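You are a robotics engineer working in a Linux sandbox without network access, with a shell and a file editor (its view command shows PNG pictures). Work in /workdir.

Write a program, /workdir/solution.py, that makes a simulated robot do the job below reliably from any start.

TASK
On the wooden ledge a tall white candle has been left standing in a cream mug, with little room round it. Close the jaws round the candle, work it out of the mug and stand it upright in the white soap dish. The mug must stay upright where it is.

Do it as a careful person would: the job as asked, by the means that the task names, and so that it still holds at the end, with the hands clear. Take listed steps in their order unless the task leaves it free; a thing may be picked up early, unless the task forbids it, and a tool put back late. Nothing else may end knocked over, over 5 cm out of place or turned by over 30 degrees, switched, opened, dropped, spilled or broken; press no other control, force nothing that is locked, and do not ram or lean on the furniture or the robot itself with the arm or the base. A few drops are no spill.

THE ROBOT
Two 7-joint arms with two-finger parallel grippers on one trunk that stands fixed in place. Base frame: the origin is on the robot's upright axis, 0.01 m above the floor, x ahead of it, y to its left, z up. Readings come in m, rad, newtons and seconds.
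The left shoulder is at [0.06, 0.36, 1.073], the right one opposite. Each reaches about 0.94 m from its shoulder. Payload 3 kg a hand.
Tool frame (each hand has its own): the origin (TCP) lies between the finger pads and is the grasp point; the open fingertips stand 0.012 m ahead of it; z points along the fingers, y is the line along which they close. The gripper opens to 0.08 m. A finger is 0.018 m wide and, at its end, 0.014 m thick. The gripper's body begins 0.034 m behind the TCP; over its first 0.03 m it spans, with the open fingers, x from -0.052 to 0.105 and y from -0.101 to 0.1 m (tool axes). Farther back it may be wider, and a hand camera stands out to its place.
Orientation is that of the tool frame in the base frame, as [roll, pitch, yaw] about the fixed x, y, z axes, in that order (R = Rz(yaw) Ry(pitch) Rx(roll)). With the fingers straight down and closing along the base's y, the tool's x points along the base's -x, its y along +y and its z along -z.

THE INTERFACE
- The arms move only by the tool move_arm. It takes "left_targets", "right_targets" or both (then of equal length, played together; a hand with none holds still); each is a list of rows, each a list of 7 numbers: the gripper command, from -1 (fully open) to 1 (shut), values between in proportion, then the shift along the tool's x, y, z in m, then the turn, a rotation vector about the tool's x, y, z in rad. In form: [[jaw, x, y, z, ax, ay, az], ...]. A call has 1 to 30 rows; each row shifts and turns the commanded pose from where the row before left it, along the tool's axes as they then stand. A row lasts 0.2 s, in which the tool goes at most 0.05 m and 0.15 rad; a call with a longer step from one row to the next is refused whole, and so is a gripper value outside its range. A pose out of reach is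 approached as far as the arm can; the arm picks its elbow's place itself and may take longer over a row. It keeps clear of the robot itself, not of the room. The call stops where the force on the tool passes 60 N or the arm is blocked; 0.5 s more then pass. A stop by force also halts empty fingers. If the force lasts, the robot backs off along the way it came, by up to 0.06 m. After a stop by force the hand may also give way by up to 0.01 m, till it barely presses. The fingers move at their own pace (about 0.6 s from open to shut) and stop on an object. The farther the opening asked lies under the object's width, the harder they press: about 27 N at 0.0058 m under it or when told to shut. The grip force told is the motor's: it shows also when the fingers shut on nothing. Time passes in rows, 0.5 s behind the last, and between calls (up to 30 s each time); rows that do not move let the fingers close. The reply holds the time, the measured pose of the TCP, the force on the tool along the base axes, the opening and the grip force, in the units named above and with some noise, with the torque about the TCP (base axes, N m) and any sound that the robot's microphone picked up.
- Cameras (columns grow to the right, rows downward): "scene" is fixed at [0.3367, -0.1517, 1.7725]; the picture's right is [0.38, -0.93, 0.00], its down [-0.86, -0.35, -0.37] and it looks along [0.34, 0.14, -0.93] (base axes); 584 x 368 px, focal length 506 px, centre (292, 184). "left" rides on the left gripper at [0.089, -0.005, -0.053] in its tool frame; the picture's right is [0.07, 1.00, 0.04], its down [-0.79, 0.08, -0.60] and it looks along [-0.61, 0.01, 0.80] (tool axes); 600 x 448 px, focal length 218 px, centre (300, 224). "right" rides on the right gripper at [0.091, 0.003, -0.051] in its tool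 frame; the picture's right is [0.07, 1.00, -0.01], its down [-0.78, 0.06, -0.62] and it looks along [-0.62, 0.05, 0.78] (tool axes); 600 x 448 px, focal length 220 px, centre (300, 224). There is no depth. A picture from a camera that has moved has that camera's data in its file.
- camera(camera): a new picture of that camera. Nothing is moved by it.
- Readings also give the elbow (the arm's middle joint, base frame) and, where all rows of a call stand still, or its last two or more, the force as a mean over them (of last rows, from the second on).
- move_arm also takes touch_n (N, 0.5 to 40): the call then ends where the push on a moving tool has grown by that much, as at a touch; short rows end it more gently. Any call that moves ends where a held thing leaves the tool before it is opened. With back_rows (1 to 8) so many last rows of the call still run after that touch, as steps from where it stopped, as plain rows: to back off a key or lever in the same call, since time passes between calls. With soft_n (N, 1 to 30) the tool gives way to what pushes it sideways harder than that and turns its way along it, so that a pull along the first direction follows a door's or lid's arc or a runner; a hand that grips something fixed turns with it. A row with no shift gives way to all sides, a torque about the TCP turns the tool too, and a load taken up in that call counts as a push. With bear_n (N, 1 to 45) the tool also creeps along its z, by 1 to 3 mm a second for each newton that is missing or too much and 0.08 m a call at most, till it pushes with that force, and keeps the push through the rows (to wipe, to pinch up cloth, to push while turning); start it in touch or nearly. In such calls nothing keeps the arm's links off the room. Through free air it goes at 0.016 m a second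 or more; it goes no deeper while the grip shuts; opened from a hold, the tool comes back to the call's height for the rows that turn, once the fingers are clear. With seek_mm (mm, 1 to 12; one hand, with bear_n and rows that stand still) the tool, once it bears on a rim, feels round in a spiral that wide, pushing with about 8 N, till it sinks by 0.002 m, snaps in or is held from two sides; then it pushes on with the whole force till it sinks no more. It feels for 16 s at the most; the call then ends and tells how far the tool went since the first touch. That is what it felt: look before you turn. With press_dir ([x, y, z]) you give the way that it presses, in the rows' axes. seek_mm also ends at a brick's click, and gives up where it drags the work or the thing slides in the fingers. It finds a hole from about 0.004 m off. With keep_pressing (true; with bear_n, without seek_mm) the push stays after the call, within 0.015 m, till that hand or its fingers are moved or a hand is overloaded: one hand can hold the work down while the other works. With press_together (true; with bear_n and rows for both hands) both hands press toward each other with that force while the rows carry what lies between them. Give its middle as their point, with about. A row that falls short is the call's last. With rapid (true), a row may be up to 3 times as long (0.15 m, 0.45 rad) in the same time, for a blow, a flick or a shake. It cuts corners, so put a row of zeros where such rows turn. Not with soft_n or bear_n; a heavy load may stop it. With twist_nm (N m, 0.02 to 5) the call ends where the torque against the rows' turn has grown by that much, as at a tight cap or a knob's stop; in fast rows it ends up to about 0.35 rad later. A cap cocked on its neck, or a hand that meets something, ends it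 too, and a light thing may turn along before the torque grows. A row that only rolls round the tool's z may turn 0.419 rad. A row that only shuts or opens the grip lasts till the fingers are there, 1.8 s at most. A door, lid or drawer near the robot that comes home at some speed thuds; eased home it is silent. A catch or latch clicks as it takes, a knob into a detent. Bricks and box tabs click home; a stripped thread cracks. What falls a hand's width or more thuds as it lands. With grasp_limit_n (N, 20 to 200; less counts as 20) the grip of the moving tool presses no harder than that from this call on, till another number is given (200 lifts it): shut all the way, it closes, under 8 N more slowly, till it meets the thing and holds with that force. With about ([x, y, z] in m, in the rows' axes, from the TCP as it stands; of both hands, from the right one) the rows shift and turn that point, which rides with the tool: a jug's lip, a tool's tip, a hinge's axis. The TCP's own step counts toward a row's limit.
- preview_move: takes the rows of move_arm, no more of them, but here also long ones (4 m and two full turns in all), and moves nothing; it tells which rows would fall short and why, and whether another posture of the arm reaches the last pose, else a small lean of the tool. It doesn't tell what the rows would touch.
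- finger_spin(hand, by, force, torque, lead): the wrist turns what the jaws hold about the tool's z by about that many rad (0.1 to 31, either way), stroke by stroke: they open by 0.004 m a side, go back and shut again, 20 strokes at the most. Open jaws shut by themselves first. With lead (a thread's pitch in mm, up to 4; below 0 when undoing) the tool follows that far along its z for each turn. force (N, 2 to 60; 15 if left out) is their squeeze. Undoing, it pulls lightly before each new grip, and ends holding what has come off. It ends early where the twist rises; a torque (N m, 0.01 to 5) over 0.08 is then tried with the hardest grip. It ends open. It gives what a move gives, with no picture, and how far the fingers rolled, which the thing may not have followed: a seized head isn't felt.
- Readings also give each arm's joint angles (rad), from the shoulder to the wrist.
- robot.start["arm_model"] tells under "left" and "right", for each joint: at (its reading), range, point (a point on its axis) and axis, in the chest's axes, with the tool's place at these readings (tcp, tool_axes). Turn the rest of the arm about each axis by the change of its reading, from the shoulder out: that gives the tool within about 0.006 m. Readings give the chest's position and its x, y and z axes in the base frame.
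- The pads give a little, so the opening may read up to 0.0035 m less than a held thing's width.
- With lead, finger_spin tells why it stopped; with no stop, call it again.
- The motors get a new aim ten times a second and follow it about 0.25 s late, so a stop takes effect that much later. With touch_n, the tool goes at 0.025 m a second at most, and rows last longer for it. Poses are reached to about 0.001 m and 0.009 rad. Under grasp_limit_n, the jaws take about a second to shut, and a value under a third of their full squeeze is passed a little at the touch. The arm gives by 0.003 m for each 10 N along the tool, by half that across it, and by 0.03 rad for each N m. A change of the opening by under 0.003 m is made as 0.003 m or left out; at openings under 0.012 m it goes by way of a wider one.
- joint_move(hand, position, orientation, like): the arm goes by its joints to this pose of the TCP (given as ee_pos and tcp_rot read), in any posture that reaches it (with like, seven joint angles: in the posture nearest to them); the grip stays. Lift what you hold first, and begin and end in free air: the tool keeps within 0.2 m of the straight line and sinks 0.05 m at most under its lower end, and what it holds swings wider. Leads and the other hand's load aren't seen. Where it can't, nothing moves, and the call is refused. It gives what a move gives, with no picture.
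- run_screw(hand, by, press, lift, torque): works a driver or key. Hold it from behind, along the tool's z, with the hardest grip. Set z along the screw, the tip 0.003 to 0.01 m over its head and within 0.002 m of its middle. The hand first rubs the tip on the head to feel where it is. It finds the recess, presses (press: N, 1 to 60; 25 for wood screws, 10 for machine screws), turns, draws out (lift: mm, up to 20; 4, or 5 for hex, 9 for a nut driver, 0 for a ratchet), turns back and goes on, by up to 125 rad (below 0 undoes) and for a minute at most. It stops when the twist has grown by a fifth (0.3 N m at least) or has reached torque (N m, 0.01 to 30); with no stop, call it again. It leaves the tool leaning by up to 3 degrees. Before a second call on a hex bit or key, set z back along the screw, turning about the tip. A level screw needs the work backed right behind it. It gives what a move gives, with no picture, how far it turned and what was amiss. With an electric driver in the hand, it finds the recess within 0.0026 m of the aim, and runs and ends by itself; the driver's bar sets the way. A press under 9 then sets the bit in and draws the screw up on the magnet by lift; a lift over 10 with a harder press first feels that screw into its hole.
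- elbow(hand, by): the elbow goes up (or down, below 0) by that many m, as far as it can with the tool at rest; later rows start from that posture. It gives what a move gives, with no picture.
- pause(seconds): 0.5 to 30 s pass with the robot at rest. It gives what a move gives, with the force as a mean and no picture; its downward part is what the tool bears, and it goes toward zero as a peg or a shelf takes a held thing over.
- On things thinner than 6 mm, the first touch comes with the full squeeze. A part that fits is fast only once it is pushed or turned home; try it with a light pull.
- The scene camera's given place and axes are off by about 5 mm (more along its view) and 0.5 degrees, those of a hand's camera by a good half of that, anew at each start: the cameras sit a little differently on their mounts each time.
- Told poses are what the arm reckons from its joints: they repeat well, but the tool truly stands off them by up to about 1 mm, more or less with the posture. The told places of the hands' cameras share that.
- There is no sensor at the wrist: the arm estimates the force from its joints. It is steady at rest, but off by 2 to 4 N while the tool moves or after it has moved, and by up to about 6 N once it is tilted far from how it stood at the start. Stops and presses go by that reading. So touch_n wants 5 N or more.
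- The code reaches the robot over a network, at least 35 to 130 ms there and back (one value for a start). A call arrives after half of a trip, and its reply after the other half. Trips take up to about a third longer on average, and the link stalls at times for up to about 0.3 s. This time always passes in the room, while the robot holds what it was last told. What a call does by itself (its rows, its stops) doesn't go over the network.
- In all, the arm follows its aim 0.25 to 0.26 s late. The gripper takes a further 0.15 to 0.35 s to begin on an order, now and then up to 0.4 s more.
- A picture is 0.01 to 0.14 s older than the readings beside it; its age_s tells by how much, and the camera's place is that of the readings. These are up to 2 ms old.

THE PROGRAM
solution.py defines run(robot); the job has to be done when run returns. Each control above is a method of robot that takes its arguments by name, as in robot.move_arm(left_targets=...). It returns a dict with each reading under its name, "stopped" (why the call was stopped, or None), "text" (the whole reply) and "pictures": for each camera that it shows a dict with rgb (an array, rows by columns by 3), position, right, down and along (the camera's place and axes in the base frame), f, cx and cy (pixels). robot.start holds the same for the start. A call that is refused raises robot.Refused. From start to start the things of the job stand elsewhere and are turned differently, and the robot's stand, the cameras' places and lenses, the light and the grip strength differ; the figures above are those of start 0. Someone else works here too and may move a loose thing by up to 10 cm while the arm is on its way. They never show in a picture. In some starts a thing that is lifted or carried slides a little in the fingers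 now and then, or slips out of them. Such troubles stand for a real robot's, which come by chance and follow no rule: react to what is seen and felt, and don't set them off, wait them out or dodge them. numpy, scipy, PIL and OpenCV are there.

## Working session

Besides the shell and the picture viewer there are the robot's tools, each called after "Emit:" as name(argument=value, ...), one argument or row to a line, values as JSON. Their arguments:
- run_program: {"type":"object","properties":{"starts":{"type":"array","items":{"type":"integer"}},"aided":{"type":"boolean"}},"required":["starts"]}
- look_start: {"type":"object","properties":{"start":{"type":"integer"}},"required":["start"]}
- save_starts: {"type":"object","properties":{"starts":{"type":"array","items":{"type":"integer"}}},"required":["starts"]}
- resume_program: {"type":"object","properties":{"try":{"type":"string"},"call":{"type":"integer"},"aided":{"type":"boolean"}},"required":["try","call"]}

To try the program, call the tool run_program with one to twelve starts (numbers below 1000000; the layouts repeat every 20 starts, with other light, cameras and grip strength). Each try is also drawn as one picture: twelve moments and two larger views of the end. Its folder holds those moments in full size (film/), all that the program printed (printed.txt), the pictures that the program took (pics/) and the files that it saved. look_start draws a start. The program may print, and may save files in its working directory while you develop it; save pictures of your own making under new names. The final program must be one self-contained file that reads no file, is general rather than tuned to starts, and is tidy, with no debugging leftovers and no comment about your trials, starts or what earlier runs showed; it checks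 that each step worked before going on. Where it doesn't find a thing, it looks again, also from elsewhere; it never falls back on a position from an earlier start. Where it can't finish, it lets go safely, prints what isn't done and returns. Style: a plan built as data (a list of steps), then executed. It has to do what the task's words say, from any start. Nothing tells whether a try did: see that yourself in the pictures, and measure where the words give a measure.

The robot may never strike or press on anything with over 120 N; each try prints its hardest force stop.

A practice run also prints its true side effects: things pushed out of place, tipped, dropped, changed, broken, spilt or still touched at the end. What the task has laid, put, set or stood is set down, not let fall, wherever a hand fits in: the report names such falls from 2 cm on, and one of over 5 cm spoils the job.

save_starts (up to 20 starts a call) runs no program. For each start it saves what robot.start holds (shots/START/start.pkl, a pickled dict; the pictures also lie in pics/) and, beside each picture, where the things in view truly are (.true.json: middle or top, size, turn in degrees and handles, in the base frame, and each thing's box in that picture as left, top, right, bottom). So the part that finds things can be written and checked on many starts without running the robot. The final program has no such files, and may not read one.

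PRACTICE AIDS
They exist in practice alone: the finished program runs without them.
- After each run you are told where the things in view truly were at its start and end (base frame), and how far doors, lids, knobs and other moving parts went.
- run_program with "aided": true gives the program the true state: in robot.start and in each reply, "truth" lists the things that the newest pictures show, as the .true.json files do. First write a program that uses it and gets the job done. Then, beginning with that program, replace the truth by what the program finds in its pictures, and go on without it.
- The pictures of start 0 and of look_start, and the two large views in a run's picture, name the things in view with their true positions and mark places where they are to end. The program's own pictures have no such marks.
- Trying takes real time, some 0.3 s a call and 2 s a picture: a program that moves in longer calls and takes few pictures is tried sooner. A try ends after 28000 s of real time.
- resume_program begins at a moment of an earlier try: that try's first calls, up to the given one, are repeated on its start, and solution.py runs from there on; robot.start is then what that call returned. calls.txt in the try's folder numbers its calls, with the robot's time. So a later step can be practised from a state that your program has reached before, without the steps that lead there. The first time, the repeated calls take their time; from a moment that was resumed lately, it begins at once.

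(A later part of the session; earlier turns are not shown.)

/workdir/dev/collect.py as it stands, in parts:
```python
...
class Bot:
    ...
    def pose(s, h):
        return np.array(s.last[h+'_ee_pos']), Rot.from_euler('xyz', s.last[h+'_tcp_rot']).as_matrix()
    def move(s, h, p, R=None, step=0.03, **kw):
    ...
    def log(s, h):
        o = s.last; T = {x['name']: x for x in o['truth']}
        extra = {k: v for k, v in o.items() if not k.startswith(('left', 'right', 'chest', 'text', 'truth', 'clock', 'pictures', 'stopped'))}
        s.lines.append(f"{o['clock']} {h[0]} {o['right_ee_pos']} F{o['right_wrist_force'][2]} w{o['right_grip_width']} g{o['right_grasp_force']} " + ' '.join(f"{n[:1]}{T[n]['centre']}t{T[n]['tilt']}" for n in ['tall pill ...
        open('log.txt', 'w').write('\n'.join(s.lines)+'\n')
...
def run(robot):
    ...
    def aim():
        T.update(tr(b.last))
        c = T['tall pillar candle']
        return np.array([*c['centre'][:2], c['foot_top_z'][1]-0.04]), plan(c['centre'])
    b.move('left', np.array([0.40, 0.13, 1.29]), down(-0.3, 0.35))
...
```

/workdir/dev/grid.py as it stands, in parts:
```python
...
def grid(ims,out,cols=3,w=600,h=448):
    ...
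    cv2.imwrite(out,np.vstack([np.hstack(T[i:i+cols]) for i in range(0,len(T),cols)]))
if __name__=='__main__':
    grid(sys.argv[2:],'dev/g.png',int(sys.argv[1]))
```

```bash
cd /workdir && for s in 21 25 39 40 38 26; do echo $s; tail -n 3 runs/006_start$s/log.txt | sed 's/m\[[^]]*\]t[0-9]* //; s/ (right hand).*//' | cut -c1-150; done; for s in 22 23 21; do echo $s; grep -A1 ' g \[' runs/006_start$s/log.txt | cut -c1-100; done
cat > dev/data.py <<'E'
import pickle,glob,numpy as np,cv2
def recs(pat='runs/006*'):
    for f in sorted(glob.glob(pat+'/rec.pkl')):
        yield f.split('/')[1],pickle.load(open(f,'rb'))
def proj(p,X):
    d=np.asarray(X)-p['position'];z=d@p['along']
    return np.stack([p['cx']+p['f']*(d@p['right'])/z,p['cy']+p['f']*(d@p['down'])/z],-1)
E
PYTHONPATH=dev python3 - <<'E'
from data import *; from grid import grid
ims=[]
for n,rec in recs():
    if n[-2:] in('22','23','31'):
        for r in rec:
            if (r['tag'],r['cam']) in [('survey','left'),('survey','right'),('dish0','right'),('hover','left')]:
                ims.append(r['reply']['pictures'][r['cam']]['rgb'][:,:,::-1].copy())
print({k:v for k,v in r['reply'].items() if k not in('pictures','truth')})
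grid(ims,'dev/g.png',4,480,358)
E
```

```text
21
35.7 r [0.6987, -0.2931, 1.1116] F-1.8 w0.0605 g43.8 t[0.702, -0.292, 1.055]t0 s[0.705, -0.298, 0.946]t0 stopped in row 11
37.1 o [0.6987, -0.293, 1.1119] F1.7 w0.08 g0.0 t[0.685, -0.268, 1.041]t19 s[0.68, -0.245, 0.946]t0  
38.7 r [0.6046, -0.3288, 1.111] F1.4 w0.08 g0.1 t[0.674, -0.304, 1.021]t54 s[0.685, -0.236, 0.946]t0  
25
33.1 r [0.7138, -0.0655, 1.094] F-3.7 w0.0556 g53.2 t[0.717, -0.063, 1.045]t0 s[0.712, -0.065, 0.946]t0 stopped in row 12
34.6 o [0.7134, -0.0655, 1.0942] F0.6 w0.0796 g0.5 t[0.739, -0.049, 1.03]t29 s[0.767, -0.046, 0.946]t0  
36.4 r [0.6362, -0.1303, 1.0944] F-0.4 w0.0796 g0.0 t[0.703, -0.051, 0.975]t98 s[0.772, -0.036, 0.959]t26  
39
36.1 r [0.6569, -0.2071, 1.1092] F1.4 w0.0628 g23.9 t[0.659, -0.206, 1.046]t0 s[0.665, -0.206, 0.932]t0 stopped in row 11
37.3 o [0.6569, -0.207, 1.1092] F2.1 w0.0798 g0.0 t[0.707, -0.157, 0.953]t90 s[0.561, -0.188, 0.885]t31  
38.9 r [0.5706, -0.2573, 1.109] F1.8 w0.0798 g0.1 t[0.713, -0.141, 0.952]t90 s[172.506, 15.792, -60.006]t73  {'heard': 'crash'}
40
31.3 r [0.65, -0.1516, 1.0831] F0.5 w0.0561 g59.9 t[0.653, -0.149, 1.032]t0 s[0.658, -0.146, 0.931]t0 stopped in row 12
32.7 o [0.6499, -0.1519, 1.0832] F0.6 w0.08 g0.0 t[0.673, -0.095, 0.962]t98 s[0.618, -0.176, 0.931]t0  
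34.4 r [0.5681, -0.2098, 1.083] F-0.1 w0.08 g0.0 t[0.673, -0.095, 0.962]t98 s[0.618, -0.176, 0.931]t0  
38
37.7 r [0.6249, -0.3216, 1.0755] F-5.8 w0.0576 g65.7 t[0.629, -0.32, 1.023]t0 s[0.63, -0.319, 0.937]t0 stopped in row 18
39.2 o [0.6238, -0.3216, 1.0758] F-1.7 w0.0796 g0.1 t[0.629, -0.32, 1.023]t0 s[0.63, -0.319, 0.937]t0  
41.0 r [0.5302, -0.3562, 1.0753] F-2.2 w0.0796 g0.1 t[0.629, -0.32, 1.023]t0 s[0.63, -0.319, 0.937]t0  
26
39.7 r [0.6557, -0.3976, 1.0875] F-2.9 w0.0637 g31.8 t[0.66, -0.397, 1.026]t0 s[0.66, -0.396, 0.932]t0 stopped in row 18
41.1 o [0.6557, -0.397, 1.0878] F1.4 w0.0798 g0.1 t[0.659, -0.397, 1.026]t0 s[0.66, -0.396, 0.932]t0  
43.4 r [0.5579, -0.4189, 1.0878] F2.1 w0.0798 g0.2 t[0.659, -0.397, 1.026]t0 s[0.66, -0.396, 0.932]t0  
22
17.3 g [0.7588, 0.0615, 1.078] F-0.3 w0.0586 g34.9 t[0.762, 0.065, 1.024]t0 m[0.759, 0.083, 0.969]t0
22.7 r [0.7588, 0.061, 1.1983] F-2.1 w0.0584 g33.9 t[0.762, 0.064, 1.131]t0 m[0.759, 0.083, 0.969]t0
23
19.2 g [0.7099, -0.1164, 1.0938] F2.3 w0.0602 g31.8 t[0.713, -0.114, 1.038]t0 m[0.72, -0.097, 0.983]
24.6 r [0.7093, -0.1168, 1.2138] F-4.5 w0.0601 g31.7 t[0.712, -0.115, 1.118]t0 m[0.72, -0.096, 0.983
21
18.7 g [0.7056, 0.0697, 1.0962] F1.9 w0.0605 g43.9 t[0.708, 0.072, 1.039]t0 m[0.709, 0.091, 0.983]t0
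24.3 r [0.7055, 0.0702, 1.2165] F-6.3 w0.0605 g43.5 t[0.708, 0.073, 1.16]t0 m[0.709, 0.091, 0.983]t0Traceback (most recent call last):
  File "<stdin>", line 1, in <module>
  File "/workdir/dev/data.py", line 1, in <module>
    import pickle,glob,numpy as np,cv2
ModuleNotFoundError: No module named 'cv2'
```

View /workdir/dev/g.png

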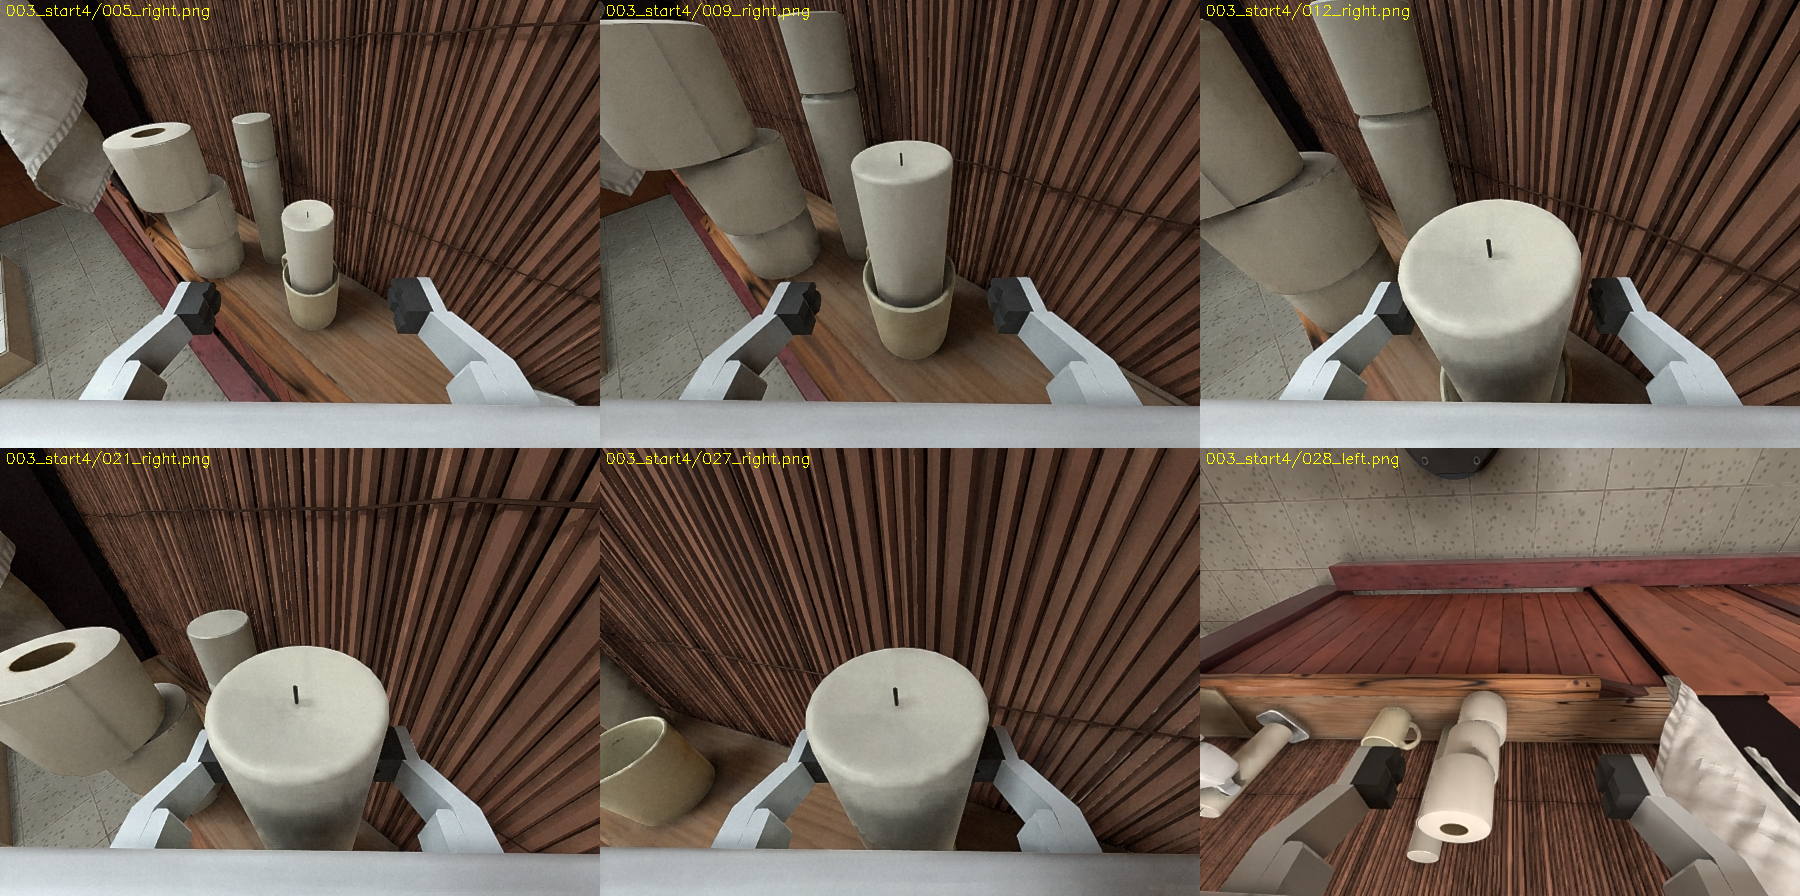

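```bash
cd /workdir && cat > dev/v1.py <<'E'
from data import *; from grid import grid
ims=[]
for n,rec in recs():
    if n[-2:] in('22','23','31'):
        for r in rec:
            if (r['tag'],r['cam']) in [('survey','left'),('survey','right'),('dish0','right'),('hover','left')]:
                ims.append(r['reply']['pictures'][r['cam']]['rgb'][:,:,::-1].copy())
print({k:v for k,v in r['reply'].items() if k not in('pictures','truth')})
grid(ims,'dev/g.png',4,480,358)
E
python3 dev/v1.py
```

```text
{'stopped': None, 'text': 'taken', 'taken': ''}
```

View /workdir/dev/g.png

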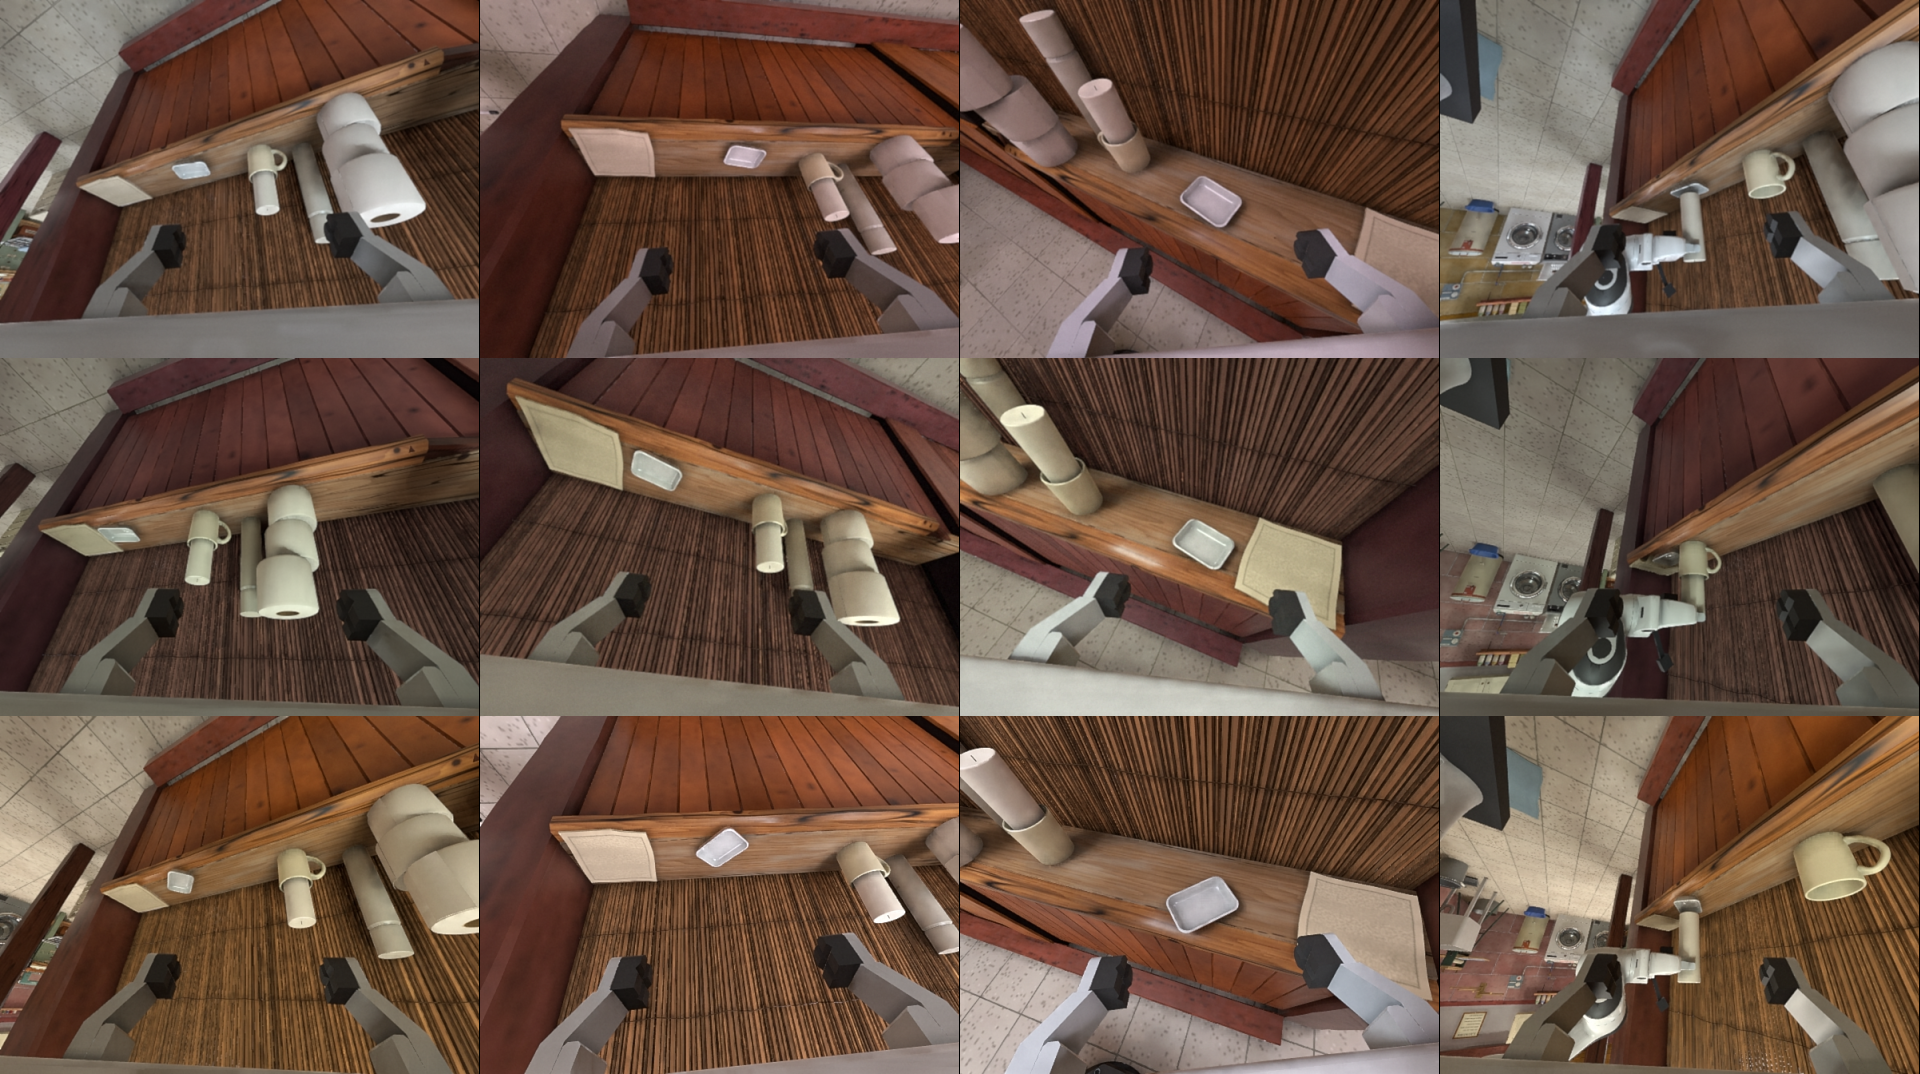

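```bash
cd /workdir && cat > dev/v2.py <<'E'
from data import *; from grid import grid
ims=[]
for n,rec in recs():
    for r in rec:
        sel={'26':[('dish1','right','soap dish',70)],'25':[('c0','right','tall pillar candle',110)],'38':[('hover','left','soap dish',35)],'40':[('survey','right','tall pillar candle',70)]}.get(n[-2:],[])
        for tag,cam,name,k in sel:
            if (r['tag'],r['cam'])!=(tag,cam): continue
            p=r['reply']['pictures'][cam];u,v=proj(p,r['T'][name]['centre']).astype(int)
            im=p['rgb'][v-k:v+k,u-k:u+k].astype(float)
            L=np.log(im+8)
            ims.append(im[:,:,::-1].astype(np.uint8))
            for f in [L[...,2],L[...,2]-L[...,0],L[...,2]+L[...,1]-L[...,0]]:
                ims.append(cv2.cvtColor(cv2.normalize(f,None,0,255,cv2.NORM_MINMAX).astype(np.uint8),cv2.COLOR_GRAY2BGR))
grid(ims,'dev/g.png',4,330,330)
E
python3 dev/v2.py
```

```text
(no output)
```

View /workdir/dev/g.png

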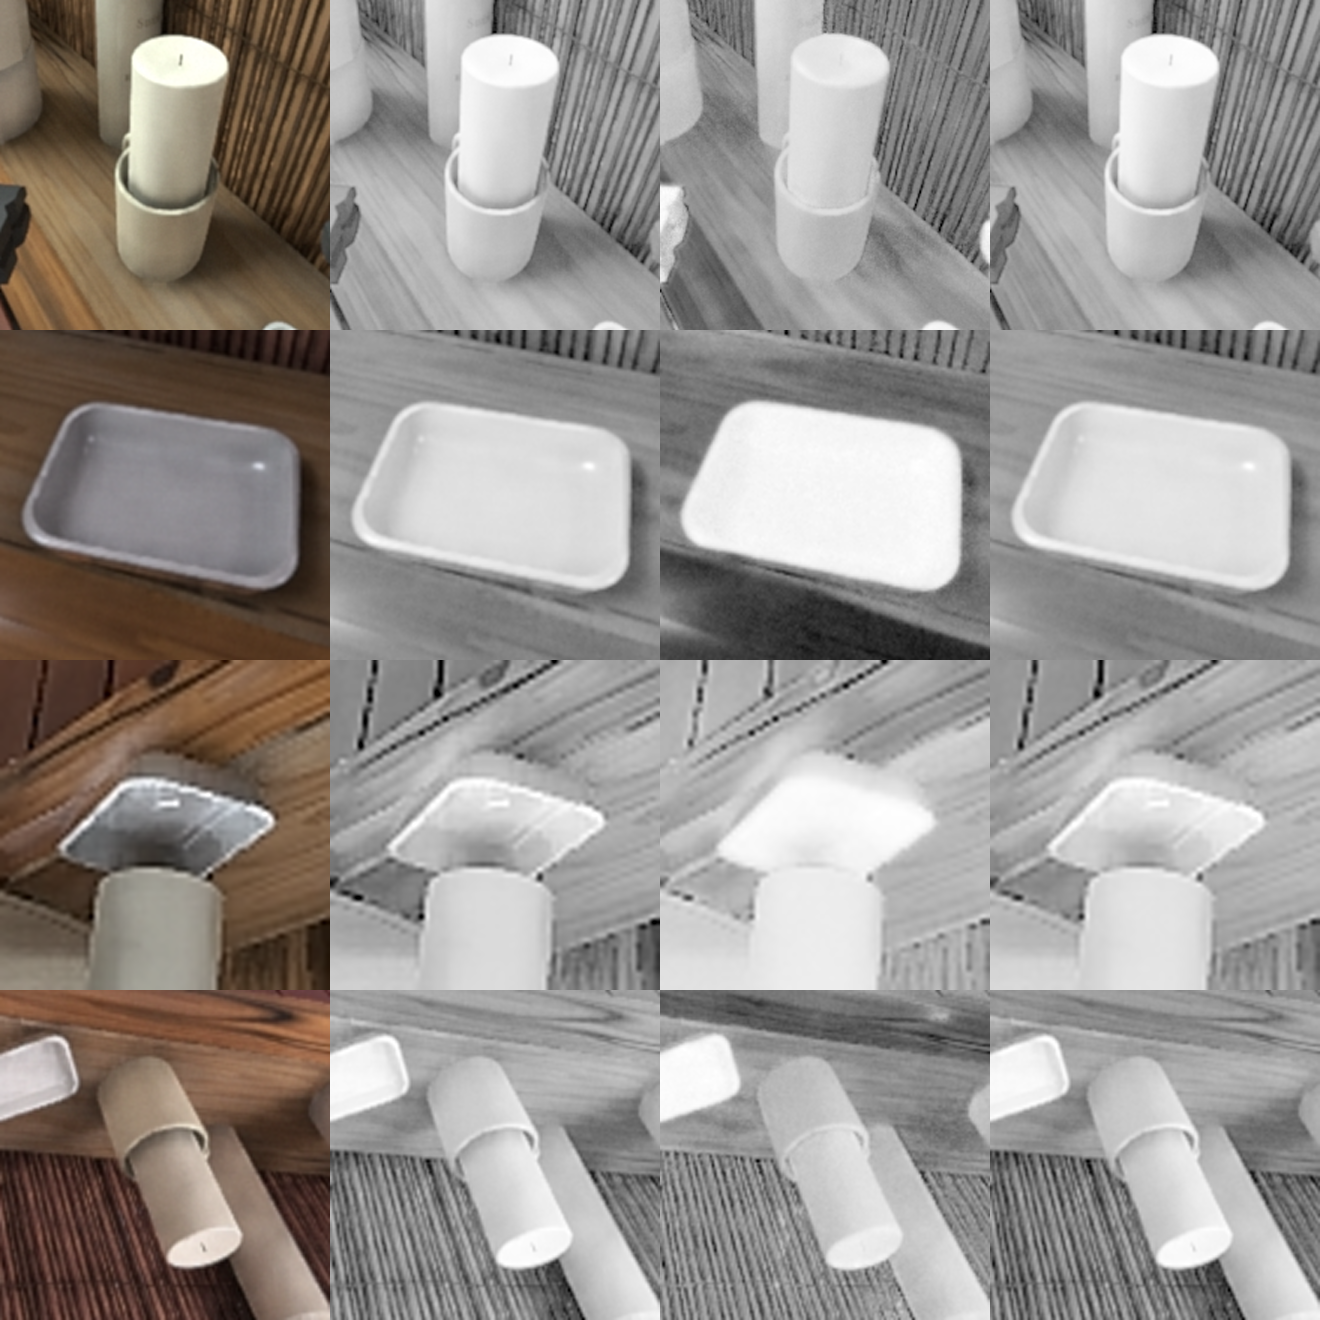

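```bash
cd /workdir && cat > dev/vision.py <<'E'
import itertools

import cv2
import numpy as np
from scipy.ndimage import map_coordinates
from scipy.spatial.transform import Rotation

UP = np.array([0.0, 0.0, 1.0])

# ------------------------------------------------------------------ the things
# Usual sizes in metres. Each thing's own size and place are measured in the pictures.
CANDLE_RADIUS, CANDLE_HEIGHT = 0.030, 0.190
MUG_RADIUS, MUG_HEIGHT, MUG_FLOOR = 0.039, 0.095, 0.007
DISH_LENGTH, DISH_WIDTH, DISH_HEIGHT, DISH_FLOOR = 0.110, 0.078, 0.022, 0.004
CAN_RADIUS, CAN_HEIGHT = 0.029, 0.280
ROLLS_RADIUS, ROLLS_HEIGHT, ROLLS_STAGGER = 0.054, 0.282, 0.025
SEARCH_X, SEARCH_Y, SEARCH_Z = (0.54, 0.90), (-0.60, 0.48), (0.905, 0.955)

# A thing is eight numbers: its foot, its lean, its turn, and its width and height over the usual.
X, Y, Z, LEAN_X, LEAN_Y, TURN, WIDE, TALL = range(8)


def arc(radius, height, rounding, first, last, count, centre=(0.0, 0.0)):
    """Outline rows (point, direction, tube radius) along a level arc, pale side to the left."""
    angle = np.radians(np.linspace(first, last, count))
    cos, sin, one, way = np.cos(angle), np.sin(angle), np.ones(count), np.sign(last - first)
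    return np.c_[centre[0] + (radius - rounding) * cos, centre[1] + (radius - rounding) * sin,
                 height * one, -way * sin, way * cos, 0 * one, rounding * one]


def line(first, last, rounding, count):
    """Outline rows along a straight tube, pale side to the left."""
    way = np.subtract(last, first)
    return np.c_[np.linspace(first, last, count),
                 np.tile([*way / np.linalg.norm(way), rounding], (count, 1))]


def flanks(radius, low, high, count):
    """Outline rows up the right flank of an upright cylinder and down its left."""
    return np.r_[line((0, 0, low), (0, 0, high), radius, count),
                 line((0, 0, high), (0, 0, low), radius, count)]


def dish_rim(corner=0.015, rounding=0.0015):
    """Outline rows round the rim of the dish, a rectangle with round corners."""
    height = DISH_HEIGHT - rounding
    centres = np.array([(1, 1), (-1, 1), (-1, -1), (1, -1)]) * (
        DISH_LENGTH / 2 - corner, DISH_WIDTH / 2 - corner)
    bends = [arc(corner, height, rounding, 90 * i, 90 * i + 90, 4, c) for i, c in enumerate(centres)]
    sides = [line(bends[i - 1][-1, :3], bends[i][0, :3], rounding, 14)[1:-1] for i in range(4)]
    return np.vstack(bends + sides)


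# Round things are described with their x axis towards the camera.
CANDLE_HEAD = np.r_[arc(CANDLE_RADIUS, CANDLE_HEIGHT - 0.003, 0.003, 90, 270, 24),
                    flanks(CANDLE_RADIUS, 0.105, CANDLE_HEIGHT - 0.006, 18)]
CANDLE_FOOT = np.r_[arc(CANDLE_RADIUS, 0.002, 0.002, -65, 65, 12),
                    flanks(CANDLE_RADIUS, 0.006, 0.1, 18)]
OUTLINES = {
    "candle": np.r_[CANDLE_HEAD, CANDLE_FOOT],
    "mug": np.r_[arc(MUG_RADIUS, MUG_HEIGHT - 0.002, 0.002, 70, -70, 18),
                 arc(MUG_RADIUS, MUG_HEIGHT - 0.002, 0.002, 90, 270, 18),
                 flanks(MUG_RADIUS - 0.001, 0.025, MUG_HEIGHT - 0.005, 12),
                 arc(MUG_RADIUS - 0.002, 0.008, 0.008, -70, 70, 12)],
    "dish": dish_rim(),
    "can": np.r_[arc(CAN_RADIUS, CAN_HEIGHT - 0.002, 0.002, 90, 270, 18),
                 flanks(CAN_RADIUS, 0.03, CAN_HEIGHT - 0.006, 24)],
    "rolls": np.r_[arc(ROLLS_RADIUS, ROLLS_HEIGHT - 0.002, 0.002, 90, 270, 24),
                   arc(0.021, ROLLS_HEIGHT, 0.0, 340, 0, 18),
                   flanks(ROLLS_RADIUS, 0.195, ROLLS_HEIGHT - 0.006, 12)],
}


def place_points(thing, local):
    """Base-frame points for points given from a thing's foot, at its usual size."""
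    thing = thing[..., None, :]
    scaled = local * thing[..., [WIDE, WIDE, TALL]]
    lean = thing[..., LEAN_X:TURN]
    dip = np.sum(lean * scaled[..., :2], axis=-1, keepdims=True)
    return thing[..., :3] + scaled + np.concatenate([lean * scaled[..., 2:], -dip], axis=-1)


def silhouette(name, rows, thing, eye):
    """Points on the outline of one or many things as seen from eye, and the way out at each."""
    turn = thing[..., TURN] if name == "dish" else np.arctan2(eye[1] - thing[..., Y],
                                                              eye[0] - thing[..., X])
    turned = Rotation.from_rotvec(-turn[..., None] * UP).as_matrix()
    centre = place_points(thing, rows[:, :3] @ turned)
    along = rows[:, 3:6] @ turned
    radius = rows[:, 6:] * thing[..., WIDE, None, None]
    out = np.cross(along, eye - centre)
    distance = np.linalg.norm(out, axis=-1, keepdims=True) + 1e-9
    out /= distance
    sine = np.minimum(radius / distance, 1.0)
    out = out * np.sqrt(1 - sine ** 2) + np.cross(out, along) * sine
    return centre + radius * out, out


# ---------------------------------------------------------------------- seeing
def hand_boxes(opening):
    """The fingers, their carriers and the body of a hand, as x, y and z spans in tool axes."""
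    boxes = [((-0.03, 0.024), (-0.102, 0.102), (-0.1, -0.033))]
    for inner in (-opening / 2, opening / 2):
        out = np.copysign(1.0, inner)
        boxes.append(((-0.011, 0.011), (inner - 0.002 * out, inner + 0.017 * out), (-0.012, 0.014)))
        boxes.append(((-0.012, 0.012), (inner + 0.002 * out, inner + 0.028 * out), (-0.04, -0.008)))
    return boxes


class View:
    """A picture, its camera, and the pixels in it that no hand covers."""

    def __init__(self, camera, picture, hands):
        self.camera = camera
        self.focal, self.centre = picture["f"], np.array([picture["cx"], picture["cy"]]) - 0.5
        self.told_eye = np.array(picture["position"], float)
        self.told_axes = np.array([picture[k] for k in ("right", "down", "along")], float).T
        self.eye, self.axes = self.told_eye, self.told_axes
        # Wood and bamboo are dark in blue; wax, china and paper are bright in it.
        self.pale = np.asarray(picture["rgb"], np.float32) @ np.float32([0.0, 0.25, 0.75])
        self.tone = np.log(cv2.GaussianBlur(self.pale, (0, 0), 0.8) + 0.15 * self.pale.mean())
        self.free = np.zeros(self.pale.shape, np.uint8)
        self.free[3:-3, 3:-3] = 1
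        for position, rotation, opening in hands:
            for box in hand_boxes(opening):
                self.cover(self.free, position + list(itertools.product(*box)) @ rotation.T)

    def correct(self, error):
        """Take the camera as shifted and turned by error, in its own axes."""
        self.eye = self.told_eye + self.told_axes @ error[:3]
        self.axes = self.told_axes @ Rotation.from_rotvec(error[3:]).as_matrix()

    def project(self, points):
        local = (points - self.eye) @ self.axes
        return self.centre + self.focal * local[..., :2] / np.maximum(local[..., 2:], 0.003)

    def cover(self, mask, points):
        """Clear in mask the pixels behind the convex body with these corners."""
        if ((points - self.eye) @ self.axes[:, 2]).mean() > 0.01:
            cv2.fillConvexPoly(mask, cv2.convexHull(self.project(points).round().astype(np.int32)), 0)

    def read(self, image, points):
        """The values of an image of this view at points of the room."""
        pixel = np.clip(self.project(points) + 0.5, 0, np.subtract(image.shape[::-1], 1)).astype(int)
        return image[pixel[..., 1], pixel[..., 0]]

    def edges(self, points, out, reach):
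        """Near each outline point the step from pale to dark: pixel, normal, contrast, px per m."""
        pixel = self.project(points)
        normal = out @ self.axes[:, :2]
        normal /= np.linalg.norm(normal, axis=1, keepdims=True)
        zoom = np.sum((self.project(points + 1e-3 * out) - pixel) * normal, axis=1) / 1e-3
        steps = np.arange(-16, 16.01, 0.25)
        aside = normal[:, ::-1] * (1, -1)
        probes = pixel[:, None] + steps[:, None] * normal[:, None]
        profile = np.mean([map_coordinates(self.pale, (probes + k * aside[:, None]).T[::-1],
                                           order=1, mode="nearest").T for k in (-1, 0, 1)], axis=0)
        drop, steps = profile[:, :-6] - profile[:, 6:], steps[3:-3]
        width = (1.5 + reach * zoom)[:, None]
        best = np.argmax(drop * np.clip(1.5 - (steps / width) ** 2, 0, 1), axis=1)
        each = np.arange(len(points))
        peak = np.maximum(drop - 0.5 * drop[each, best, None], 1e-6) * (abs(steps - steps[best, None]) <= 1.5)
        offset = peak @ steps / peak.sum(axis=1)
        contrast = drop[each, best] / (profile[each, best] + 10)
        return pixel + offset[:, None] * normal, normal, contrast, zoom
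E
cat > dev/shape.py <<'E'
from data import *; from grid import grid
import vision as V, sys
from vision import *
from scipy.optimize import least_squares
def hands(l): return [(np.array(l[h+'_ee_pos']),Rotation.from_euler('xyz',l[h+'_tcp_rot']).as_matrix(),l[h+'_grip_width']) for h in('left','right')]
def view(r): return View(r['cam'],r['reply']['pictures'][r['cam']],hands(r['last']))
def true(T):
    c,m,d=T['tall pillar candle'],T['mug'],T['soap dish'];s=c['size'][2]/.19
    a=np.radians(m['yaw'])
    return dict(candle=np.array([*c['centre'][:2],(c['centre'][2]+sum(c['foot_top_z']))/3-.095*s,0,0,0,s,s]),
      mug=np.array([m['centre'][0]-.019*s*np.cos(a),m['centre'][1]-.019*s*np.sin(a),m['foot_top_z'][0],0,0,0,s,s]),
      dish=np.array([*d['centre'][:2],d['foot_top_z'][0],0,0,np.radians(d['yaw']),s,s]))
def draw(r,v,things,k=3,crop=None):
    im=r['reply']['pictures'][r['cam']]['rgb'][:,:,::-1].copy()
    im[v.free==0]=im[v.free==0]*[1,.6,.6]
    im=cv2.resize(im,None,fx=k,fy=k,interpolation=cv2.INTER_CUBIC);A=[]
    for n,t in things.items():
        P,o=silhouette(n,OUTLINES[n],t,v.eye)
        e=v.edges(P,o,0.003)
        for u,w in zip(v.project(P),e[0]):
            cv2.circle(im,tuple(((u+.5)*k).astype(int).tolist()),1,(0,0,255),-1);cv2.circle(im,tuple(((w+.5)*k).astype(int).tolist()),1,(0,255,0),-1)
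        if crop and n in crop:A.append(v.project(P))
    if crop:
        A=np.vstack(A);lo=np.maximum((A.min(0)-12)*k,0).astype(int);hi=((A.max(0)+12)*k).astype(int);im=im[lo[1]:hi[1],lo[0]:hi[0]]
    return im
if __name__=='__main__':
    ims=[]
    for n,rec in recs():
        if n[-2:] in('22','38'):
            for r in rec:
                for tag,cam,names,k in [('dish1','right',['dish'],4),('c1','right',['candle','mug'],2),('lift','right',None,1)]:
                    if (r['tag'],r['cam'])==(tag,cam):
                        t=true(r['T']);ims.append(draw(r,view(r),{a:t[a] for a in names or ['candle']},k,names))
    grid(ims,'dev/g.png',3,560,480)
E
python3 dev/shape.py
```

```text
(no output)
```

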